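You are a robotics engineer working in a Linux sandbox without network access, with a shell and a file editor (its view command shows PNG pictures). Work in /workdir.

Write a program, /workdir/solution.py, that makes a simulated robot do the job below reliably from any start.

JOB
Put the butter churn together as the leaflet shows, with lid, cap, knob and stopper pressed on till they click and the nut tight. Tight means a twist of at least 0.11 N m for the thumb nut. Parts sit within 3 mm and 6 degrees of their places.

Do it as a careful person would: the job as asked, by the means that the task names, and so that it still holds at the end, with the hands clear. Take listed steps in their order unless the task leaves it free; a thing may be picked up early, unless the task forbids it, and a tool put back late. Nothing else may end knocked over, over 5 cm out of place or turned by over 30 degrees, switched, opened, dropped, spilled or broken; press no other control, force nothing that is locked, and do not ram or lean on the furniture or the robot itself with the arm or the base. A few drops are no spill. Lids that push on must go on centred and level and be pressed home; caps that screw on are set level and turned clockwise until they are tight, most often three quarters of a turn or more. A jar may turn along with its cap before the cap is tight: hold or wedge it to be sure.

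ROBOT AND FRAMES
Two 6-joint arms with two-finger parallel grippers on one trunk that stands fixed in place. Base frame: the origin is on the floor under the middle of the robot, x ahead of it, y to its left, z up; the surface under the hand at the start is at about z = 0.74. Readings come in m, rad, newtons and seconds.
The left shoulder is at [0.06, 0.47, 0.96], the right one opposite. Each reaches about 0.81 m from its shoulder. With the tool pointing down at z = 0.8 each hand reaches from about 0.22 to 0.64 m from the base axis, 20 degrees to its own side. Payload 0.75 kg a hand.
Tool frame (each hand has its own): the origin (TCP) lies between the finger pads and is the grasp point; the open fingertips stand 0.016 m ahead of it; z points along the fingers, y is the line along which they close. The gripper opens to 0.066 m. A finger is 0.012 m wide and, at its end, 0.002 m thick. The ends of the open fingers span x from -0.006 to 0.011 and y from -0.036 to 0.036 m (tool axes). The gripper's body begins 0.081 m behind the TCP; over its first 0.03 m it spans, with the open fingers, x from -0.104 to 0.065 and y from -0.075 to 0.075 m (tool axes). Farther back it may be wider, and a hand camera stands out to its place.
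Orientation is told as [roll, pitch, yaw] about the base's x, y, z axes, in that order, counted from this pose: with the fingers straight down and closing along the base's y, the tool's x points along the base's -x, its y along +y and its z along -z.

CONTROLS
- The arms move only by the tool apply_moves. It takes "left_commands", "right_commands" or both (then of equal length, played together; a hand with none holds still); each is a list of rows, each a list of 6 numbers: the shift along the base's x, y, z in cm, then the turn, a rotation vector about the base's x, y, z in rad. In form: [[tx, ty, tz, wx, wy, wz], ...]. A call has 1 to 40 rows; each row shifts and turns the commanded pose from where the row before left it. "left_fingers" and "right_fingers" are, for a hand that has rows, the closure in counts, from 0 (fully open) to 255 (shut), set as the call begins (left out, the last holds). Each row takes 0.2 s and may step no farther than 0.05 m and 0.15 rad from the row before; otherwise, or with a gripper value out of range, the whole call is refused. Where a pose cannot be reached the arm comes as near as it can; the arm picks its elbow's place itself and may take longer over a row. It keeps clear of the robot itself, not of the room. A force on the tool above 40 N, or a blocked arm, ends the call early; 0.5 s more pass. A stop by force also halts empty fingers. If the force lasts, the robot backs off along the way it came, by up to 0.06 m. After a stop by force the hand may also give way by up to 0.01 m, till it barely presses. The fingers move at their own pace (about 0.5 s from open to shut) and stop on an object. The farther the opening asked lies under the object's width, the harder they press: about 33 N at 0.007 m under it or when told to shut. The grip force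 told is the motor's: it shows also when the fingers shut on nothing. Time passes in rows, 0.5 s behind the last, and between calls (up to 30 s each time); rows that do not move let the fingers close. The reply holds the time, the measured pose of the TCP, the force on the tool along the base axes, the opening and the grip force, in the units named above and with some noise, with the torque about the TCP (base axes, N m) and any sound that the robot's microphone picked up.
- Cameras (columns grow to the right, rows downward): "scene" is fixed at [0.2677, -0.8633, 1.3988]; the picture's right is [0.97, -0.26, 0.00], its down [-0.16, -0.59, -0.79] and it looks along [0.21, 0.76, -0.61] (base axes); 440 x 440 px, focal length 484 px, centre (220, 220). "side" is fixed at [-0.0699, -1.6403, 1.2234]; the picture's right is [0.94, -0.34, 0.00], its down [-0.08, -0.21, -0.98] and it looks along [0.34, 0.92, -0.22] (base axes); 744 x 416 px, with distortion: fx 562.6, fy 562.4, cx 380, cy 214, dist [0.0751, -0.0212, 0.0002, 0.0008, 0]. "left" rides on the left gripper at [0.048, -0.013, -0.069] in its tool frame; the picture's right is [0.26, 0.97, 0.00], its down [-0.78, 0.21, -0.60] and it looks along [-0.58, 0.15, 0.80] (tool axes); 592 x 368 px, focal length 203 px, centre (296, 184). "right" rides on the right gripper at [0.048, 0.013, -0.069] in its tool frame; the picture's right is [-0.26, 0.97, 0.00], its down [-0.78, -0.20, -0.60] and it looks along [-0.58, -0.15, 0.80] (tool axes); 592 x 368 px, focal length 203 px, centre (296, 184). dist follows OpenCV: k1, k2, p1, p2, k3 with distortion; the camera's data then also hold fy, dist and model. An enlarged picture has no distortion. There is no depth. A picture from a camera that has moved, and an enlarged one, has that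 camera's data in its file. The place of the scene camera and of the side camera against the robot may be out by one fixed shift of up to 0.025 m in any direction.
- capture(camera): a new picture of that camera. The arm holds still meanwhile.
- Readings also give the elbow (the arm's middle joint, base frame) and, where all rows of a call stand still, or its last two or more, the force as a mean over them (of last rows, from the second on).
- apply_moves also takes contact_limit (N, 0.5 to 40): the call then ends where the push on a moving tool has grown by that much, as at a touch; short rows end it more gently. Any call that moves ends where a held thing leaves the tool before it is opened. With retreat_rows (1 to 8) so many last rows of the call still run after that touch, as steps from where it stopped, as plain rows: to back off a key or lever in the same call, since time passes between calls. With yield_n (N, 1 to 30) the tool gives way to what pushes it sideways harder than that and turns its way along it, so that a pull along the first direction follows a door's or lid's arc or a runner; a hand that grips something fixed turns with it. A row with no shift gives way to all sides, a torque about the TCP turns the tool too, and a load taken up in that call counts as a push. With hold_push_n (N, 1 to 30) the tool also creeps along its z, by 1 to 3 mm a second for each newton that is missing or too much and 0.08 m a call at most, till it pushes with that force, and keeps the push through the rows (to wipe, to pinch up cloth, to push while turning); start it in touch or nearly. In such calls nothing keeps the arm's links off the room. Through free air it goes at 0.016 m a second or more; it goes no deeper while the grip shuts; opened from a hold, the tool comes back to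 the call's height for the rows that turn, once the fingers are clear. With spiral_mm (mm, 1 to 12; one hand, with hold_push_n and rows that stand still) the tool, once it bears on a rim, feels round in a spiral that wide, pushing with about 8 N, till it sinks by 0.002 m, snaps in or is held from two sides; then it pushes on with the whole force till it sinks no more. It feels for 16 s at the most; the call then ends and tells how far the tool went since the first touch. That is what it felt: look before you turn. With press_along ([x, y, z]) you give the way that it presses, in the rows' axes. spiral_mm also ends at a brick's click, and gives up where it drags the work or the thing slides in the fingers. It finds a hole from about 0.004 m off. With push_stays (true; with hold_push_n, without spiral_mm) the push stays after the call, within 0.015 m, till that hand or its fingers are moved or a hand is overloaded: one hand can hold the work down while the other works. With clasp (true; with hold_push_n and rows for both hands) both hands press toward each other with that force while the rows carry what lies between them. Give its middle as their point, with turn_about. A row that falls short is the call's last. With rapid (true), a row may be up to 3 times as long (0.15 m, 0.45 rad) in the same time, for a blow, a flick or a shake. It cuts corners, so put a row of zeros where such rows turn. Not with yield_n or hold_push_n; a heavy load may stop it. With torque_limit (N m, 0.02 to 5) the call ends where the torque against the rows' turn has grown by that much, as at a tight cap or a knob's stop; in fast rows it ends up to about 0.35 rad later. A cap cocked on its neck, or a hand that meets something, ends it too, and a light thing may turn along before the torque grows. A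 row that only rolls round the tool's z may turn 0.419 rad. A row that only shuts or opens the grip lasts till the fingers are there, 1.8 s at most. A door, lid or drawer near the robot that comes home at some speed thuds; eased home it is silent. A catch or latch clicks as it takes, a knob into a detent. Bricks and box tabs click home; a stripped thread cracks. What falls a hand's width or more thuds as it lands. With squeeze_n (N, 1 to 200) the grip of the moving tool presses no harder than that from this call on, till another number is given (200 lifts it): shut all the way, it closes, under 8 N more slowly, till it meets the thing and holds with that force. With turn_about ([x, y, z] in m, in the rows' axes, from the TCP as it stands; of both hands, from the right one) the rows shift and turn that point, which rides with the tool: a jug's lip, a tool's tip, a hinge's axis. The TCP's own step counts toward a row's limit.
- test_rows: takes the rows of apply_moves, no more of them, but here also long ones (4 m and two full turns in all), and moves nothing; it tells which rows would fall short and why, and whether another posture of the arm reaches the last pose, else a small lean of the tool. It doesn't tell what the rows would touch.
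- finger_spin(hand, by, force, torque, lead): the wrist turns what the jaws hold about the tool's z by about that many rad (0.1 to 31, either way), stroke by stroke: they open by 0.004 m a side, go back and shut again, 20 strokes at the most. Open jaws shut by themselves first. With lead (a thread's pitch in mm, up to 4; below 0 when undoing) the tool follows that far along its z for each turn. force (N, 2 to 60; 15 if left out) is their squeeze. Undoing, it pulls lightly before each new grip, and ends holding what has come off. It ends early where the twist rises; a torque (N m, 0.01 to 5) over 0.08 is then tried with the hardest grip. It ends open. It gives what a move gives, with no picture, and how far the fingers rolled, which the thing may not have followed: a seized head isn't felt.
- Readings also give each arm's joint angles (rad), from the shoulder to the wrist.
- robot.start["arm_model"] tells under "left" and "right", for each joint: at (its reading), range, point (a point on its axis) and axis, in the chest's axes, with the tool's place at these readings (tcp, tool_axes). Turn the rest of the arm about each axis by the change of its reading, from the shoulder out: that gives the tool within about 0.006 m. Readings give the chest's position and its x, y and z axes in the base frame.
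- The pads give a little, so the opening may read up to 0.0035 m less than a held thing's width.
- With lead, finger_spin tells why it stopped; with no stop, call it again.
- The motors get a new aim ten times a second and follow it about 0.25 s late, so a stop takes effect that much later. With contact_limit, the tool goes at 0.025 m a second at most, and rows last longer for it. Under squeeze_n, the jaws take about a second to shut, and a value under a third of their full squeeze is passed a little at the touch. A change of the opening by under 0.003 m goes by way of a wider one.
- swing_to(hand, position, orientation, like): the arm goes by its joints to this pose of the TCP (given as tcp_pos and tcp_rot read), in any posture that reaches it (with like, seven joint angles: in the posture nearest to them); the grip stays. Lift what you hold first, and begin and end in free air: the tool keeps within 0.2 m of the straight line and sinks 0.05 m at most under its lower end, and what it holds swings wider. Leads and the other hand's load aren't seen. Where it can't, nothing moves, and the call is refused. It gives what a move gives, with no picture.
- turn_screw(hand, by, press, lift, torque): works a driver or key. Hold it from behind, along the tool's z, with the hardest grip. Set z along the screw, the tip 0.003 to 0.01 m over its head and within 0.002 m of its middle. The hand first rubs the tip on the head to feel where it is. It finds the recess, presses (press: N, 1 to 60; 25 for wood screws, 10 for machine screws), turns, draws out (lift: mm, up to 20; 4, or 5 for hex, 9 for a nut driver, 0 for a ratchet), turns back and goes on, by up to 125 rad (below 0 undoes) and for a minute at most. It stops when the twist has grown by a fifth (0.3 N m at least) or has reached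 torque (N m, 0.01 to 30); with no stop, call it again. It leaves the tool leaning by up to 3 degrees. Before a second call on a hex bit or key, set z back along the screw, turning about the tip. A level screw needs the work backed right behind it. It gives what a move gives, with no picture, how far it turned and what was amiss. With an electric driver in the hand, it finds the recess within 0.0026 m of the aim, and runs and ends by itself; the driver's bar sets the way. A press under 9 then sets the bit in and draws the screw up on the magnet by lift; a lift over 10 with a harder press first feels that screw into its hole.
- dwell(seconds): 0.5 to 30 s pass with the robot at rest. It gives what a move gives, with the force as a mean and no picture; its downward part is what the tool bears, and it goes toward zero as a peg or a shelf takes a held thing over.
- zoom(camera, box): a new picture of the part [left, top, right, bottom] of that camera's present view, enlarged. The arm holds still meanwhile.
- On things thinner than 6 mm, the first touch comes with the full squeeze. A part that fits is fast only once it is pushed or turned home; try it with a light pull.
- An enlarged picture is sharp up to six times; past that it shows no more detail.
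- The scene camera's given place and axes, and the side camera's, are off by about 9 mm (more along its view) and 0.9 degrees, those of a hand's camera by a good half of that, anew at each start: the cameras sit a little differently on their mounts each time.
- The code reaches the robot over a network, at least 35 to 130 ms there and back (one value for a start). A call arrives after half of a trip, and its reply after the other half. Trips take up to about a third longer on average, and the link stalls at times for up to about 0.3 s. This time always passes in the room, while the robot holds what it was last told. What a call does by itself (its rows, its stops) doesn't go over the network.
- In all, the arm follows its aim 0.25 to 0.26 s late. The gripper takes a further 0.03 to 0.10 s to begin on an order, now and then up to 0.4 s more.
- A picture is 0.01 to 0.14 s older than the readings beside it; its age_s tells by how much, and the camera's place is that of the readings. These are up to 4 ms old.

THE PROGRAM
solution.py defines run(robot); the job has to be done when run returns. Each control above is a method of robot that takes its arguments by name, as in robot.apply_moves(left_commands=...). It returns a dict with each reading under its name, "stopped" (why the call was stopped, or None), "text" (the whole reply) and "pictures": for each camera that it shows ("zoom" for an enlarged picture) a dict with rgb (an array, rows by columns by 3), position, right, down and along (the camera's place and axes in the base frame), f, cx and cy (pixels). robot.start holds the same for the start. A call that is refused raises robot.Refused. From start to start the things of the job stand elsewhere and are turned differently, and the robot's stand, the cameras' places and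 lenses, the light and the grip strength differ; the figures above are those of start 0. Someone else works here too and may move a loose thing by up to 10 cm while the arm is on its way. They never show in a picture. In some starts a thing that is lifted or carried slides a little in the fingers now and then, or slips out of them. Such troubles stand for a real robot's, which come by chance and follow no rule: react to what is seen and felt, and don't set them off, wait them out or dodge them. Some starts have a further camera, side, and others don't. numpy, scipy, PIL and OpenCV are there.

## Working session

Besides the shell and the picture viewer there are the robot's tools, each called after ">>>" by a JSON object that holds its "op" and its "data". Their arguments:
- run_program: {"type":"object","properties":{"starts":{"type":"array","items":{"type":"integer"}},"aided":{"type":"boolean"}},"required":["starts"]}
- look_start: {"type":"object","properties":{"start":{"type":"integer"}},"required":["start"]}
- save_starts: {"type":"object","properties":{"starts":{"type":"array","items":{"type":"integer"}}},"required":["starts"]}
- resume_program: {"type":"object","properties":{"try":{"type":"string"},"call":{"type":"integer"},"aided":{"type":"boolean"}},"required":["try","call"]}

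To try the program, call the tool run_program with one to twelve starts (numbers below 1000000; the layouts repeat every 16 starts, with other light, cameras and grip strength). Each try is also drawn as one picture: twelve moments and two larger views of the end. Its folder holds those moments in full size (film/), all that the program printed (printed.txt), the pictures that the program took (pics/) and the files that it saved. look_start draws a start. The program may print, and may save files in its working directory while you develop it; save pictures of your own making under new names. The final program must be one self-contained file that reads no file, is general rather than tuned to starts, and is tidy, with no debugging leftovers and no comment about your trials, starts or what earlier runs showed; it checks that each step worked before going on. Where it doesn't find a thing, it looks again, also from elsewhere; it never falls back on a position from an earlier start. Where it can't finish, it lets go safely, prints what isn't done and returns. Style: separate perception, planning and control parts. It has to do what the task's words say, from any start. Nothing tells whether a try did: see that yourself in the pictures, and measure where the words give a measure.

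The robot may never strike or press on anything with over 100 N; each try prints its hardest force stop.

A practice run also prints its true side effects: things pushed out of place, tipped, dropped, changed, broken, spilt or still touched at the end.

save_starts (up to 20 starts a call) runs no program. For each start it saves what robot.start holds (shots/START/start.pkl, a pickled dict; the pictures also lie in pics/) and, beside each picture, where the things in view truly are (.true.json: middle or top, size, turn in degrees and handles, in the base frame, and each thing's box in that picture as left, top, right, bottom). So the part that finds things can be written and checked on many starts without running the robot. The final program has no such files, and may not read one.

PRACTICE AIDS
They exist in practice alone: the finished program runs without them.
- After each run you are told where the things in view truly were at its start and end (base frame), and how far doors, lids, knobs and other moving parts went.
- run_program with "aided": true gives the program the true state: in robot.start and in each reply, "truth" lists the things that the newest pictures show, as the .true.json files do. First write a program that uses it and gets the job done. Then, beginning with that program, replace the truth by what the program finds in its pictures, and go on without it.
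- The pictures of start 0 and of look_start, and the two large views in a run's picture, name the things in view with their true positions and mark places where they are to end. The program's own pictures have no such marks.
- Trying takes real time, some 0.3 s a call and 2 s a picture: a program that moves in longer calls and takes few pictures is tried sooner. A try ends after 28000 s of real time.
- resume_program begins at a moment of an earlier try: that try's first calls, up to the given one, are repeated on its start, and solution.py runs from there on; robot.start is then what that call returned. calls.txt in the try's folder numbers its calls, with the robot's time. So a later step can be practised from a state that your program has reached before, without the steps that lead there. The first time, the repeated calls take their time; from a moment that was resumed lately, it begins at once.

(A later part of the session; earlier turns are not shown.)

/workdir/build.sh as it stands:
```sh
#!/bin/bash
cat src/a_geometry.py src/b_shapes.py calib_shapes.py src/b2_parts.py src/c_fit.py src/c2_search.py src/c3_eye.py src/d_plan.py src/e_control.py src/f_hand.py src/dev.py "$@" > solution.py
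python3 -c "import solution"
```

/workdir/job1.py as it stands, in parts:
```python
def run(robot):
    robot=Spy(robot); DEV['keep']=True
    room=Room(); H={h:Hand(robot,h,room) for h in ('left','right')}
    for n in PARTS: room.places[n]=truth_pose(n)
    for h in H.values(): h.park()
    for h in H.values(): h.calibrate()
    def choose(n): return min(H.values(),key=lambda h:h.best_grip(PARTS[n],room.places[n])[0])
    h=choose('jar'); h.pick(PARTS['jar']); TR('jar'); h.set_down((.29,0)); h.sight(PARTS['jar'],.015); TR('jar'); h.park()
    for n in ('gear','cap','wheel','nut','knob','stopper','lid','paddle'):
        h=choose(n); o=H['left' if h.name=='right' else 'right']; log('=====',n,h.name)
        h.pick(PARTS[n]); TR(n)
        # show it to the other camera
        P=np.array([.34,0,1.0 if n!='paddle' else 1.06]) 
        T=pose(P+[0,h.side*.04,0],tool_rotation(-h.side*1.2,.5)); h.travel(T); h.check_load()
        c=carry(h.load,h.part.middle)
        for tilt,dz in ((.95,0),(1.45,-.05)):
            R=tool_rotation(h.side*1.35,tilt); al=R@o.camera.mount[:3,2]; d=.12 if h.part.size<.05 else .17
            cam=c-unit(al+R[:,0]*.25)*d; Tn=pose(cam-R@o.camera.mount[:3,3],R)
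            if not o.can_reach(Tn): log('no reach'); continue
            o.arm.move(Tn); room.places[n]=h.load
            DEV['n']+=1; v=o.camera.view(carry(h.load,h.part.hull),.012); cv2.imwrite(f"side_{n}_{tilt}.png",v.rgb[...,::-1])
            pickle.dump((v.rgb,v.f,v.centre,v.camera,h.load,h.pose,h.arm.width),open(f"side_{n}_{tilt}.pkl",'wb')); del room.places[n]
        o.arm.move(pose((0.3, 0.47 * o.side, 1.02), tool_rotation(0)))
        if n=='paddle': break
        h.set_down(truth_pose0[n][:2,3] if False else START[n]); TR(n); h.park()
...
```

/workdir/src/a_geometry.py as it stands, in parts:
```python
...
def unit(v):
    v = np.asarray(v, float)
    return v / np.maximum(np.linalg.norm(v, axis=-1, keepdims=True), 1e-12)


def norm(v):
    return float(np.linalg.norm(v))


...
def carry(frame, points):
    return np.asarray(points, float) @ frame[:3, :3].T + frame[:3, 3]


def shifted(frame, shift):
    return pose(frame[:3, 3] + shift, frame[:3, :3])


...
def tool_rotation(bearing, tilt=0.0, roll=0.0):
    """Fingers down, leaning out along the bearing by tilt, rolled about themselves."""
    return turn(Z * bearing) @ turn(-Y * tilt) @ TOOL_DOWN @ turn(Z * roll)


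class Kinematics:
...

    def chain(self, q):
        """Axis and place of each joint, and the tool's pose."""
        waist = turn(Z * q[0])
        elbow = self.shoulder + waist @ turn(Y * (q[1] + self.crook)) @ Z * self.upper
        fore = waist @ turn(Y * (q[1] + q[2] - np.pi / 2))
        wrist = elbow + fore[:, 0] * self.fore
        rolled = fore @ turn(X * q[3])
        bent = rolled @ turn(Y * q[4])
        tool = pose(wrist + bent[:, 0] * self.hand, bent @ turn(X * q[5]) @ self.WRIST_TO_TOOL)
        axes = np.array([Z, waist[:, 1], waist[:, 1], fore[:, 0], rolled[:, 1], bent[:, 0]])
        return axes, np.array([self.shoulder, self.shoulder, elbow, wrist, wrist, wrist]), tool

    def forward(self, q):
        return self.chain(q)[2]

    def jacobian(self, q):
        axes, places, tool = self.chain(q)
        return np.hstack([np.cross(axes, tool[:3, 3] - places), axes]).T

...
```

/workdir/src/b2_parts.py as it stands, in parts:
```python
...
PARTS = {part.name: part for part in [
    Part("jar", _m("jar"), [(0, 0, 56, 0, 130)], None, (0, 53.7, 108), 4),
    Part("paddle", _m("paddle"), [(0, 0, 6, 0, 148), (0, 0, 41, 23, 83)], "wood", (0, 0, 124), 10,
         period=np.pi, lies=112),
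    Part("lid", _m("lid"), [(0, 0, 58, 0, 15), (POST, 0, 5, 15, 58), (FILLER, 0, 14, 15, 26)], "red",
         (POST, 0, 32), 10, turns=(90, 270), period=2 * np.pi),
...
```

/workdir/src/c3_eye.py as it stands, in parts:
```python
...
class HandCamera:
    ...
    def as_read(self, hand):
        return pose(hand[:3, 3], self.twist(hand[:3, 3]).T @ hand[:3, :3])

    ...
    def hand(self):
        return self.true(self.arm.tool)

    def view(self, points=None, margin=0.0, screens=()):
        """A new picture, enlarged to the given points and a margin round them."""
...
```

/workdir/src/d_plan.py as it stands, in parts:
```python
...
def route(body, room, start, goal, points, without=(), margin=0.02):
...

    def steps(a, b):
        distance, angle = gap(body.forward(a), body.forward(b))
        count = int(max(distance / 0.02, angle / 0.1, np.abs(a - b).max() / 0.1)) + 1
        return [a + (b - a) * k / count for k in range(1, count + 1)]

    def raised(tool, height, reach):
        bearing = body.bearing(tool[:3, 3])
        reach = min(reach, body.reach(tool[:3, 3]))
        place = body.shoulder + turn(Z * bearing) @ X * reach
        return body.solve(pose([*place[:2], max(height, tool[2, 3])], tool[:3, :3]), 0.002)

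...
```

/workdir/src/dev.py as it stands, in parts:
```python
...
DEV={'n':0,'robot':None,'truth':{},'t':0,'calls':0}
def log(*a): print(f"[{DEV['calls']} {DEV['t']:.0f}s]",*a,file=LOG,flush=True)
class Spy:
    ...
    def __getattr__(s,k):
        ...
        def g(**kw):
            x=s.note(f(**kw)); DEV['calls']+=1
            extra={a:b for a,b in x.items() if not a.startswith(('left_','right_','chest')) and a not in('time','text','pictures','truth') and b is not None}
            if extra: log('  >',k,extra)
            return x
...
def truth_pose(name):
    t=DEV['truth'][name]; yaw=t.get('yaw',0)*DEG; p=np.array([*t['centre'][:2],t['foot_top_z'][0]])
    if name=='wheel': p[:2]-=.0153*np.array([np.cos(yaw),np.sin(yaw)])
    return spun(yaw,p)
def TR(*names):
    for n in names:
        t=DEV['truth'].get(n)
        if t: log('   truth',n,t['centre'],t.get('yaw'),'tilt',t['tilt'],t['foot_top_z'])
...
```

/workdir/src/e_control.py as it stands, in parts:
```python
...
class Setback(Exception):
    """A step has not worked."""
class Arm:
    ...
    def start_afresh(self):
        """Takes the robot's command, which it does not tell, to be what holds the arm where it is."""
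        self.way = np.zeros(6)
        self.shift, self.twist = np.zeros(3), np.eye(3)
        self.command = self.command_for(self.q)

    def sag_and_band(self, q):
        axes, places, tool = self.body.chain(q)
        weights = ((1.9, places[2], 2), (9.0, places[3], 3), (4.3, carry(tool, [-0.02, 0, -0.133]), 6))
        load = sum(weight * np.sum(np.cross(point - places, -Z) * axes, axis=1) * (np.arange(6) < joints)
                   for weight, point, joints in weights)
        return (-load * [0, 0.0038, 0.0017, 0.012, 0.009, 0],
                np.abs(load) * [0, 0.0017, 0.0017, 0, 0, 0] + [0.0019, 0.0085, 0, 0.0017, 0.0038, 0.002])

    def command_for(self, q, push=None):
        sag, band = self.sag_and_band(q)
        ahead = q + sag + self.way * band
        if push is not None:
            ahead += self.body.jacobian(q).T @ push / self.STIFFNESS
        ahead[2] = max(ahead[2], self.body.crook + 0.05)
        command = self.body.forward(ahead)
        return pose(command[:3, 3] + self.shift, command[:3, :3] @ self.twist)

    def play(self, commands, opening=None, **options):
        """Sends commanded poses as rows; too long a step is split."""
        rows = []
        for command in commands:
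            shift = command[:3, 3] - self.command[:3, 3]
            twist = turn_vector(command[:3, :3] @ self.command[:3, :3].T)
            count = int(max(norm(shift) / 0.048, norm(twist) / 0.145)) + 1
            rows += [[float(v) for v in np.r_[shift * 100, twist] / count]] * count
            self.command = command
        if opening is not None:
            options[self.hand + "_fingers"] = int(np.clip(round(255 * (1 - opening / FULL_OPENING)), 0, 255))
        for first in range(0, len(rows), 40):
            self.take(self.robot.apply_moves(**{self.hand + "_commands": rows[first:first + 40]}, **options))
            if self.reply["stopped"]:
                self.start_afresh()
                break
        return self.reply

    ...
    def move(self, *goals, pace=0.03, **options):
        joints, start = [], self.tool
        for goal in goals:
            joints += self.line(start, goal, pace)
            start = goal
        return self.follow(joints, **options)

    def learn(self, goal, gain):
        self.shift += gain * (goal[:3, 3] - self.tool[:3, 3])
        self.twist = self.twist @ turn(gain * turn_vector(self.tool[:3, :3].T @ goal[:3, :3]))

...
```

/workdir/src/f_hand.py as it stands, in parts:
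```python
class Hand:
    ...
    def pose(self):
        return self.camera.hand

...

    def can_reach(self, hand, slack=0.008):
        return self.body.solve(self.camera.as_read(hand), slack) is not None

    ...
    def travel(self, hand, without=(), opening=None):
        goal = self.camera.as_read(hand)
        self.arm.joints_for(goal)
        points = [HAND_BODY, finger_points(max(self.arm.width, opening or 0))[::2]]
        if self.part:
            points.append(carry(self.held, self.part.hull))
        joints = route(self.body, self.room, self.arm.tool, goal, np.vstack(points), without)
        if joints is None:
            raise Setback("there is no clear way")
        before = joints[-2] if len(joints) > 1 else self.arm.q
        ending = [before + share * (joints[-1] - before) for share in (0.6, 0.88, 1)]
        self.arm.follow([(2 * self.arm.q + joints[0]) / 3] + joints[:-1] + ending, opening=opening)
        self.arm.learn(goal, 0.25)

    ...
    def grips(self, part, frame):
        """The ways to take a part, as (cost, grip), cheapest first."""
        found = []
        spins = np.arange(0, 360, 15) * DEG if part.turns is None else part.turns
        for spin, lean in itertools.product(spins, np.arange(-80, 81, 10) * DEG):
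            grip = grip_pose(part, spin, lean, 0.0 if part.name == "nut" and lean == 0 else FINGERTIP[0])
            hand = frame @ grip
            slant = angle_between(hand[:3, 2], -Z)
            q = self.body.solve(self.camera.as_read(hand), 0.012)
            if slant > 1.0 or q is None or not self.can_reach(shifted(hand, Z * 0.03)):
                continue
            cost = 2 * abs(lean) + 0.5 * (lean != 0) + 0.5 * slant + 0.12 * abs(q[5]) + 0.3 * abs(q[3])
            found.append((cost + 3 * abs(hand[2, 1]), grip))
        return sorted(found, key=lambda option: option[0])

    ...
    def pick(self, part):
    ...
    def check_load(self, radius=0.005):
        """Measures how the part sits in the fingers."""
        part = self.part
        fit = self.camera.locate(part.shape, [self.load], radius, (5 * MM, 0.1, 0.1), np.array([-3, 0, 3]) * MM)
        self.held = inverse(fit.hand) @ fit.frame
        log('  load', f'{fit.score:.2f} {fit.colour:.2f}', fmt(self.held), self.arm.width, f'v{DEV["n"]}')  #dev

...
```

View /workdir/tmp/a.png

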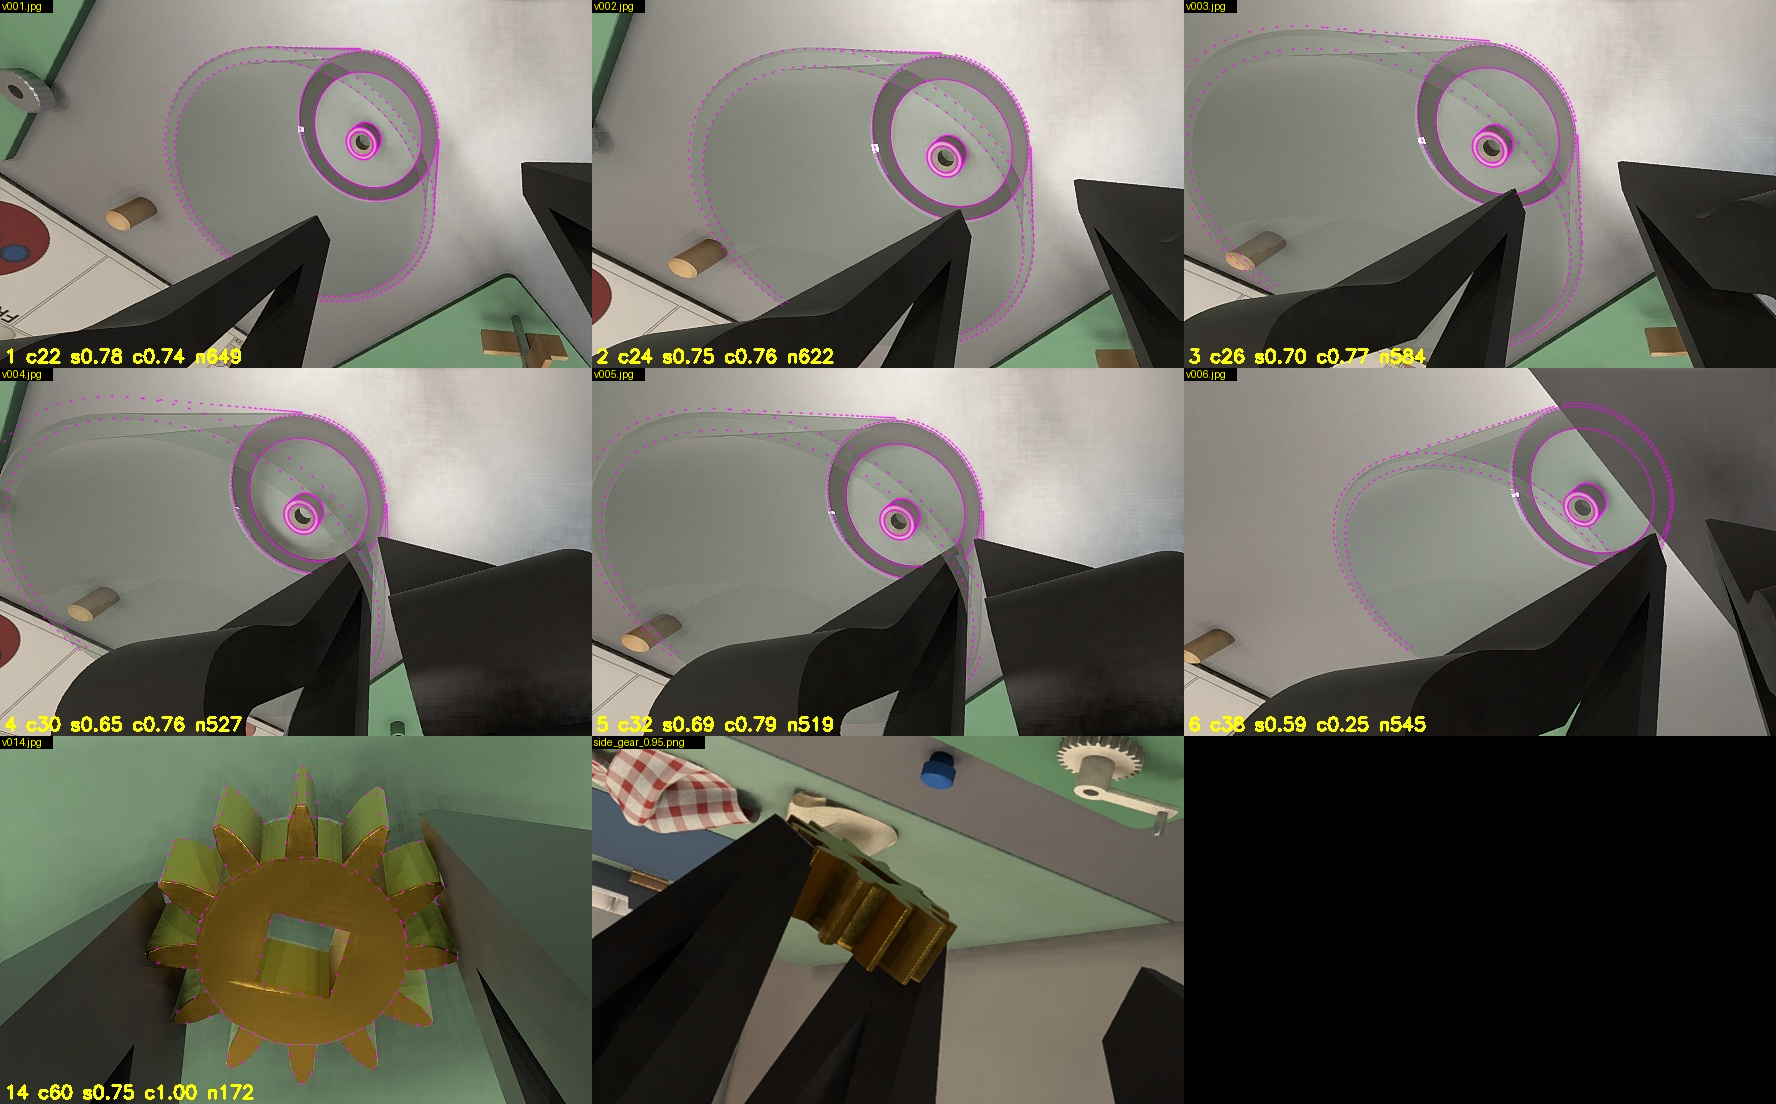

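```bash
cd /workdir && python3 - <<'E'
s=open('src/e_control.py').read()
s=s.replace('''            if self.reply["stopped"]:
                self.start_afresh()
                break''','''            if self.reply["stopped"]:
                self.start_afresh()
                self.command = self.tool.copy()
                break''')
s=s.replace('''        weights = ((1.9, places[2], 2), (9.0, places[3], 3), (4.3, carry(tool, [-0.02, 0, -0.133]), 6))
''','''        weights = ((1.9, places[2], 2), (9.0, places[3], 3), (4.3, carry(tool, [-0.02, 0, -0.133]), 6))
''').replace('''        if push is not None:
            ahead += self.body.jacobian(q).T @ push / self.STIFFNESS
''','''        if push is not None:
            ahead += self.body.jacobian(q).T @ push / self.STIFFNESS
''')
open('src/e_control.py','w').write(s)
s=open('src/a_geometry.py').read()
s=s.replace('''    def chain(self, q):''','''    def slack(self, tool):
        """How much farther the wrist could go from the shoulder."""
        return self.upper + self.fore - norm(tool[:3, 3] - tool[:3, 2] * self.hand - self.shoulder)

    def chain(self, q):''')
open('src/a_geometry.py','w').write(s)
s=open('src/f_hand.py').read()
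s=s.replace("def can_reach(self, hand, slack=0.008)","def can_reach(self, hand, slack=0.015)").replace("self.camera.as_read(hand), 0.012)","self.camera.as_read(hand), 0.02)")
s=s.replace("found.append((cost + 3 * abs(hand[2, 1]), grip))","found.append((cost + 3 * abs(hand[2, 1]) + 35 * max(0.0, 0.045 - self.body.slack(hand)), grip))")
s=s.replace('''        self.arm.learn(goal, 0.25)''','''        if self.arm.reply["stopped"]:
            raise Setback("the arm was stopped on its way")
        self.arm.learn(goal, 0.25)''')
open('src/f_hand.py','w').write(s)
s=open('src/d_plan.py').read()
s=s.replace("tool[:3, :3]), 0.002)","tool[:3, :3]), 0.02)")
s=s.replace("count = int(max(distance / 0.02, angle / 0.1, np.abs(a - b).max() / 0.1)) + 1","count = int(max(distance / 0.02, angle / 0.1, np.abs(a - b).max() / 0.1, abs(a[2] - b[2]) / elbow_step(a, b))) + 1")
s=s.replace('''    def steps(a, b):''','''    def elbow_step(a, b):
        return 0.04 if min(body.slack(body.forward(q)) for q in (a, b)) < 0.045 else 0.1

    def steps(a, b):''')
open('src/d_plan.py','w').write(s)
s=open('src/dev.py').read()
s=s.replace("and a not in('time','text','pictures','truth') and b is not None}","and a not in('time','text','pictures','truth','taken','stops so far') and b is not None and 'joints allow' not in a and 'times;' not in a and not a.startswith('stopped in')}")
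s+='''
def refresh(room,*names):
    DEV['robot'].capture(camera='scene')
    for n in names: room.places[n]=truth_pose(n)
'''
open('src/dev.py','w').write(s)
s=open('job1.py').read()
s=s.replace("h.pick(PARTS[n]); TR(n)\n","""try: h.pick(PARTS[n])
        except Setback as e:
            log(e); h.camera.view(); room.places[n]=truth_pose(n); START[n]=room.places[n][:2,3]; h.pick(PARTS[n])
        TR(n)
""")
a=s.index("        P=np.array"); b=s.index("        o.arm.move(pose((0.3")
s=s[:a]+'''        for ht in (0.,1.0):
            T=pose((.33,h.side*(.06 if h.part.size<.05 else .12),1.0 if n!='paddle' else 1.04),tool_rotation(-h.side*1.3,ht,0 if n!='lid' else 0)); h.travel(T); h.check_load()
            c=carry(h.load,h.part.middle)
            R=tool_rotation(h.side*1.35,.95); al=R@o.camera.mount[:3,2]; d=.13 if h.part.size<.05 else .17
            cam=c-unit(al+R[:,0]*.25)*d; Tn=pose(cam-R@o.camera.mount[:3,3],R)
            if not o.can_reach(Tn): log('no reach'); continue
            o.arm.move(Tn)
            DEV['n']+=1; v=o.camera.view(carry(h.load,h.part.hull),.008); cv2.imwrite(f"side_{n}_{ht}.png",v.rgb[...,::-1])
            pickle.dump((v.rgb,v.f,v.centre,v.camera,h.load,h.pose,h.arm.width),open(f"side_{n}_{ht}.pkl",'wb'))
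            o.arm.move(shifted(Tn,Y*o.side*.12))
'''+s[b:]
open('job1.py','w').write(s)
E
./build.sh job1.py
```

```text
(no output)
```

>>> {"op": "run_program", "data": {"starts": [0,5], "aided": true}}

```text
start 0: the program ran to its end; ended at 592 s after 324 calls; force stops 0; side effects: churn paddle is still touched; picture: runs/017_start0/film.png
truly, at the start (base frame, m): churn jar middle [0.438, -0.024, 0.805], turned 177.0 degrees; churn paddle middle [0.423, 0.212, 0.822], turned 142.0 degrees; small gear middle [0.576, -0.279, 0.753], turned -115.0 degrees; crank wheel middle [0.628, -0.395, 0.771], turned 19.0 degrees; churn lid middle [0.442, 0.406, 0.777], turned -101.0 degrees; shaft cap middle [0.461, -0.371, 0.754], turned 146.0 degrees; thumb nut middle [0.622, -0.189, 0.754], turned 154.0 degrees; crank knob middle [0.658, -0.096, 0.756], turned -125.0 degrees; filler stopper middle [0.559, -0.525, 0.751], turned -61.0 degrees; parts board middle [0.535, 0.319, 0.753], turned -84.0 degrees; parts board middle [0.572, -0.337, 0.744], turned -90.0 degrees
truly, at the end (base frame, m): churn jar middle [0.288, -0.002, 0.805], turned 118.0 degrees; churn paddle middle [0.346, 0.072, 1.005], turned 109.0 degrees; small gear middle [0.576, -0.278, 0.753], turned -105.0 degrees; crank wheel middle [0.646, -0.396, 0.771], turned -1.0 degrees; churn lid middle [0.441, 0.408, 0.777], turned -102.0 degrees; shaft cap middle [0.463, -0.369, 0.754], turned 139.0 degrees; thumb nut middle [0.63, -0.18, 0.751], turned 175.0 degrees; crank knob middle [0.662, -0.087, 0.756], turned -151.0 degrees; filler stopper middle [0.56, -0.524, 0.751], turned -60.0 degrees; parts board middle [0.573, -0.336, 0.744], turned -90.0 degrees; parts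 board middle [0.535, 0.319, 0.753], turned -84.0 degrees

start 5: the program crashed; ended at 40 s after 32 calls; force stops 0; side effects: none; picture: runs/017_start5/film.png
truly, at the start (base frame, m): churn jar middle [0.4, -0.065, 0.805], turned 91.0 degrees; churn paddle middle [0.506, 0.089, 0.814], turned 30.0 degrees; small gear middle [0.643, -0.385, 0.753], turned 85.0 degrees; crank wheel middle [0.435, -0.434, 0.771], turned -58.0 degrees; churn lid middle [0.516, 0.373, 0.777], turned -101.0 degrees; shaft cap middle [0.441, -0.338, 0.754], turned 63.0 degrees; thumb nut middle [0.642, -0.492, 0.754], turned -78.0 degrees; crank knob middle [0.6, -0.003, 0.756], turned 149.0 degrees; filler stopper middle [0.695, -0.327, 0.759], turned -175.0 degrees; parts board middle [0.559, -0.371, 0.744], turned -86.0 degrees
truly, at the end (base frame, m): churn jar middle [0.4, -0.065, 0.805], turned 91.0 degrees; churn paddle middle [0.506, 0.089, 0.814], turned 30.0 degrees; small gear middle [0.643, -0.385, 0.753], turned 85.0 degrees; crank wheel middle [0.435, -0.434, 0.771], turned -58.0 degrees; churn lid middle [0.516, 0.373, 0.777], turned -101.0 degrees; shaft cap middle [0.441, -0.338, 0.754], turned 63.0 degrees; thumb nut middle [0.642, -0.492, 0.754], turned -78.0 degrees; crank knob middle [0.6, -0.003, 0.756], turned 149.0 degrees; filler stopper middle [0.695, -0.327, 0.759], turned -175.0 degrees; parts board middle [0.559, -0.371, 0.744], turned -86.0 degrees; parts board middle [0.567, 0.295, 0.753], turned -90.0 degrees
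Traceback (most recent call last):
  File "solution.py", line 1379, in run
    _run(robot)
    ~~~~^^^^^^^
  File "solution.py", line 1354, in run
    h=choose('jar'); h.pick(PARTS['jar']); TR('jar'); h.set_down((.29,0)); h.sight(PARTS['jar'],.015); TR('jar'); h.park()
                     ~~~~~~^^^^^^^^^^^^^^
  File "solution.py", line 1231, in pick
    frame = self.sight(part, 0.005)
  File "solution.py", line 1212, in sight
    raise Setback(f"the {part.name} is not where it was")
<run_path>.Setback: the jar is not where it was
```

```bash
cd /workdir && cut -c1-170 runs/017_start0/log.txt | grep -v 'sight' | head -120
```

```text
[11 14s] calib left 0.82 [ 4.67 -3.05 -3.72] [-0.45  0.36 -0.61]
[20 20s] calib right 0.88 [5.17 1.04 0.69] [ 0.11 -0.05 -0.09]
[26 32s]   miss [ 3.32 -0.77 -0.65] 2.6
[28 34s]   miss [-2.11 -1.1   3.47] 2.5
[30 37s]   miss [-2.52 -2.54 -1.19] 2.1
[32 39s]   miss [2.34 0.12 0.62] 1.7
[34 42s]   miss [-16.64  -3.99  -2.2 ] 18.1
[37 47s]   gripped 0.003 32.6 [  3.5 -54.5 124.2] tilt 0.2 yaw 105.0
[39 49s]   load 0.63 0.84 [  4.8 -53.4 124.3] tilt 0.7 yaw 108.1 0.003 v8
[39 49s]    truth jar [0.434, -0.029, 0.815] 175.0 tilt 2 [0.748, 0.882]
[41 54s]   load 0.74 0.77 [  5.2 -52.3 121.5] tilt 0.5 yaw 112.7 0.003 v9
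[43 58s]   lower 20.0 [-1.5  1.1 14. ] [-0.5  3.5 21.4]
[47 63s]    truth jar [0.288, -0.002, 0.805] 118.0 tilt 0 [0.74, 0.87]
[48 70s] ===== gear right
[56 80s]   miss [-0.72  0.86 -4.97] 0.2
[58 82s]   miss [-1.28  0.95 -1.97] 0.3
[60 85s]   miss [ 0.28 -0.07  0.27] 0.1
[62 88s]   gripped 0.0249 33.5 [ 2.7  0.1 18.2] tilt 0.1 yaw -59.9
[65 90s]   load 0.77 1.00 [ 2.4 -0.2 17.2] tilt 0.7 yaw -60.0 0.0249 v16
[65 90s]    truth gear [0.578, -0.279, 0.779] -115.0 tilt 1 [0.774, 0.784]
[67 96s]   load 0.85 1.00 [ 2.4 -0.3 17.1] tilt 0.8 yaw -60.0 0.0249 v17
[72 106s]   load 0.84 1.00 [ 2.5 -0.2 17.2] tilt 1.0 yaw -60.1 0.0249 v19
[78 120s]   load 0.75 1.00 [ 2.5 -0.2 17.3] tilt 0.7 yaw -60.1 0.0249 v21
[80 124s]   lower 20.0 [ 2.3  0.6 13.4] [ 0.9 -0.8 21.2]
[83 129s]    truth gear [0.576, -0.278, 0.753] -105.0 tilt 0 [0.748, 0.757]
[84 134s] ===== cap right
[93 143s]   miss [-0.17  0.64 -3.52] 1.8
[96 145s]   miss [-0.73  0.79  0.67] 7.1
[98 148s]   gripped 0.0148 33.1 [ 3.8 -0.7 18.8] tilt 0.2 yaw 52.1
[101 151s]   load 0.91 0.95 [ 2.3 -0.1 16.9] tilt 0.2 yaw 51.7 0.0148 v26
[101 151s]    truth cap [0.46, -0.369, 0.779] 145.0 tilt 0 [0.773, 0.786]
[104 156s]   load 0.91 1.00 [ 2.3 -0.2 17. ] tilt 0.3 yaw 51.9 0.0148 v27
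[110 167s]   load 0.90 0.96 [ 2.3 -0.2 17. ] tilt 0.3 yaw 52.0 0.0148 v29
[117 181s]   load 0.89 0.94 [ 2.4 -0.1 17. ] tilt 0.2 yaw 51.8 0.0148 v31
[119 185s]   lower 20.0 [ 2.8  0.8 12.8] [-9.  -2.1 26.3]
[122 190s]    truth cap [0.463, -0.369, 0.754] 139.0 tilt 0 [0.748, 0.761]
[123 194s] ===== wheel right
[130 207s]   miss [-0.09 -1.13 -3.54] 0.1
[132 209s]   miss [2.01 0.52 3.91] 0.7
[134 211s]   miss [-1.2  -0.52 -1.24] 0.3
[136 214s]   miss [-0.9  -1.04 -1.81] 0.3
[138 216s]   miss [ 0.87 -0.95  1.28] 0.2
[140 219s]   gripped 0.0205 33.0 [ 2.1  1.  29.7] tilt 0.2 yaw -180.0
[142 222s]   load 0.68 0.75 [ 1.9 -0.2 28.3] tilt 0.2 yaw 179.8 0.0205 v39
[142 222s]    truth wheel [0.631, -0.394, 0.799] 20.0 tilt 0 [0.776, 0.822]
[144 228s]   load 0.70 0.86 [ 1.8 -0.2 28.4] tilt 0.3 yaw 179.8 0.0205 v40
[149 239s]   load 0.67 0.74 [ 1.9 -0.2 28.5] tilt 0.2 yaw 179.7 0.0205 v42
[155 256s]   load 0.67 0.64 [ 2.  -0.1 28.4] tilt 0.2 yaw 179.8 0.0205 v44
[157 260s]   lower 20.0 [ 3.2 -0.8 14.7] [-9.4 -0.7 16.6]
[160 265s]    truth wheel [0.646, -0.396, 0.771] -1.0 tilt 0 [0.748, 0.794]
[161 273s] ===== nut right
[169 284s]   miss [ 0.02  0.3  -4.23] 1.4
[171 286s]   miss [-0.95 -0.08  0.5 ] 0.8
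[173 289s]   gripped 0.0246 32.9 [ 5.6  0.  20.1] tilt 20.4 yaw 46.2
[176 291s]   load 0.79 0.90 [ 4.9  0.5 21.2] tilt 20.0 yaw 43.6 0.0246 v49
[176 291s]    truth nut [0.623, -0.187, 0.777] 161.0 tilt 1 [0.771, 0.784]
[178 296s]   load 0.84 0.95 [ 4.8  0.5 21.2] tilt 19.9 yaw 44.2 0.0246 v50
[183 307s]   load 0.83 0.81 [ 4.9  0.5 21.3] tilt 20.0 yaw 46.3 0.0246 v52
[189 321s]   load 0.79 0.83 [ 5.2  0.5 20.9] tilt 20.4 yaw 46.5 0.0246 v54
[191 325s]   lower 20.0 [ 5.7  2.2 17.6] [-18.6  -8.2  15.7]
[194 330s]    truth nut [0.63, -0.18, 0.751] 175.0 tilt 27 [0.74, 0.763]
[195 336s] ===== knob right
[203 360s]   miss [-1.24 -1.14 -4.19] 0.6
[205 362s]   miss [-1.55 -1.13 -0.98] 0.3
[207 364s]   miss [-0.41 -0.24  0.63] 0.3
[209 367s]   gripped 0.0175 32.5 [-7.3  0.3 28. ] tilt 40.2 yaw 161.0
[211 370s]   load 0.95 1.00 [-6.9 -0.1 27.4] tilt 40.0 yaw 161.0 0.0175 v60
[211 370s]    truth knob [0.657, -0.095, 0.781] -125.0 tilt 0 [0.765, 0.797]
[213 377s]   load 0.94 1.00 [-7.  -0.1 27.4] tilt 40.0 yaw 160.9 0.0175 v61
[218 388s]   load 0.83 0.98 [-7.  -0.  27.5] tilt 40.0 yaw 160.7 0.0175 v63
[224 403s]   load 0.96 1.00 [-7.1 -0.  27.5] tilt 40.0 yaw 160.7 0.0174 v65
[226 408s]   lower 20.0 [0.7 0.5 2.7] [-8.6 -6.2  5.4]
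[227 409s]   lower 8.0 [2.4 1.4 8. ] [-12.8  -9.8  10.2]
[230 414s]    truth knob [0.662, -0.087, 0.756] -151.0 tilt 0 [0.74, 0.772]
[231 422s] ===== stopper right
[239 431s]   miss [ 0.99 -0.2  -4.37] 3.8
[241 433s]   miss [ 0.08  0.22 -2.13] 0.7
[243 436s]   miss [-0.42 -0.44 -0.06] 2.2
[245 438s]   gripped 0.0242 32.7 [ 3.4  0.4 28.6] tilt 0.1 yaw -122.2
[248 441s]   load 0.79 0.93 [ 2.3 -0.1 27.6] tilt 0.1 yaw -122.2 0.0242 v71
[248 441s]    truth stopper [0.558, -0.525, 0.776] -61.0 tilt 0 [0.765, 0.787]
[250 448s]   load 0.79 0.96 [ 2.3 -0.1 27.6] tilt 0.1 yaw -122.0 0.0242 v72
[255 459s]   load 0.69 1.00 [ 2.3 -0.  27.6] tilt 0.3 yaw -122.3 0.0242 v74
[261 474s]   load 0.81 0.93 [ 2.4 -0.  27.7] tilt 0.2 yaw -122.6 0.0242 v76
[263 478s]   lower 20.0 [ 0.6 -0.1  4.3] [-1.3  1.2 12.3]
[266 483s]    truth stopper [0.56, -0.524, 0.751] -60.0 tilt 0 [0.74, 0.762]
[267 488s] ===== lid left
[274 497s]   miss [ 0.06  0.46 -2.8 ] 0.5
[276 499s]   miss [-0.25  0.61  2.12] 0.5
[278 502s]   miss [ 0.91 -0.15  0.88] 0.2
[280 505s]   gripped 0.009 32.6 [ 2.  38.3 47.1] tilt 0.2 yaw -90.1
[282 507s]   load 0.61 0.82 [ 1.4 37.9 47. ] tilt 1.1 yaw -89.5 0.009 v82
[282 507s]    truth lid [0.44, 0.406, 0.798] -102.0 tilt 1 [0.768, 0.828]
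[284 513s]   load 0.62 0.88 [ 1.4 37.9 47.1] tilt 1.0 yaw -89.6 0.009 v83
[289 524s]   load 0.59 0.86 [ 1.4 37.7 47.3] tilt 1.3 yaw -89.6 0.009 v85
[295 540s]   load 0.60 0.77 [ 2.1 37.6 47.3] tilt 1.2 yaw -89.9 0.009 v87
[297 544s]   lower 20.0 [ 1.9 -0.8  9.9] [-3.3  1.9 22.4]
[300 549s]    truth lid [0.441, 0.408, 0.777] -102.0 tilt 0 [0.748, 0.805]
[301 553s] ===== paddle left
[307 562s]   miss [-0.83  0.27 -4.17] 0.3
[309 564s]   miss [-0.57 -0.51  0.38] 0.2
[311 568s]   gripped 0.0087 33.3 [  3.7   0.2 139.6] tilt 0.2 yaw 0.1
[313 570s]   load 0.60 1.00 [  3.   -0.9 139.5] tilt 0.6 yaw 0.1 0.0087 v92
[313 570s]    truth paddle [0.424, 0.212, 0.847] 142.0 tilt 0 [0.773, 0.922]
[315 573s]   load 0.64 1.00 [  2.9  -0.9 139.2] tilt 0.7 yaw -0.0 0.0087 v93
[320 584s]   load 0.57 1.00 [  3.1  -0.8 139.9] tilt 0.6 yaw -0.2 0.0087 v95
```

```bash
cd /workdir && ls -la && ls src && wc -l src/*.py calib_shapes.py job1.py && cat build.sh
```

```text
total 168
drwxr-xr-x  8 agent agent  4096 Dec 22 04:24 .
drwxr-xr-x 22 root  root   4096 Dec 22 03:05 ..
-rw-r--r--  1 agent agent   501 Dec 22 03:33 an5.py
-rwxr-xr-x  1 agent agent   230 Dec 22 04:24 build.sh
-rw-r--r--  1 agent agent  1747 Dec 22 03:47 calib.py
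-rw-r--r--  1 agent agent  4544 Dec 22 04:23 calib_shapes.py
-rw-r--r--  1 agent agent  1146 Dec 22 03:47 dv.py
-rw-r--r--  1 agent agent   855 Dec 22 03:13 exp1.py
-rw-r--r--  1 agent agent   564 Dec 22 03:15 exp2.py
-rw-r--r--  1 agent agent  1028 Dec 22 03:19 exp3.py
-rw-r--r--  1 agent agent  1582 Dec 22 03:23 exp4.py
-rw-r--r--  1 agent agent  1708 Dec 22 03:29 exp5.py
-rw-r--r--  1 agent agent  2374 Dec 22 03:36 exp6.py
-rw-r--r--  1 agent agent  1482 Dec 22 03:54 exp7.py
-rw-r--r--  1 agent agent   914 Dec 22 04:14 exp8.py
-rw-r--r--  1 agent agent  1981 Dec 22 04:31 job1.py
-rw-r--r--  1 agent agent  1782 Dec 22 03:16 meas.py
drwxr-xr-x  2 agent agent  4096 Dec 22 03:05 pics
drwxr-xr-x 30 agent agent  4096 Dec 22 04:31 runs
drwxr-xr-x 18 agent agent  4096 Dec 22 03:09 shots
-rw-r--r--  1 agent agent 68175 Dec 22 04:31 solution.py
drwxr-xr-x  2 agent agent  4096 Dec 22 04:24 src
drwxr-xr-x  3 agent agent  4096 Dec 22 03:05 start0
drwxr-xr-x  2 agent agent  4096 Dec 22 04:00 tmp
-rw-r--r--  1 agent agent  1653 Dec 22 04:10 tools.py
a_geometry.py
b2_parts.py
b_shapes.py
base0.py
c2_search.py
c3_eye.py
c_fit.py
d_plan.py
dev.py
e_control.py
f_hand.py
  177 src/a_geometry.py
   63 src/b2_parts.py
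  197 src/b_shapes.py
   77 src/base0.py
   81 src/c2_search.py
  116 src/c3_eye.py
  157 src/c_fit.py
  114 src/d_plan.py
   44 src/dev.py
  144 src/e_control.py
  193 src/f_hand.py
   58 calib_shapes.py
   35 job1.py
 1456 total
#!/bin/bash
cat src/a_geometry.py src/b_shapes.py calib_shapes.py src/b2_parts.py src/c_fit.py src/c2_search.py src/c3_eye.py src/d_plan.py src/e_control.py src/f_hand.py src/dev.py "$@" > solution.py
python3 -c "import solution"
```

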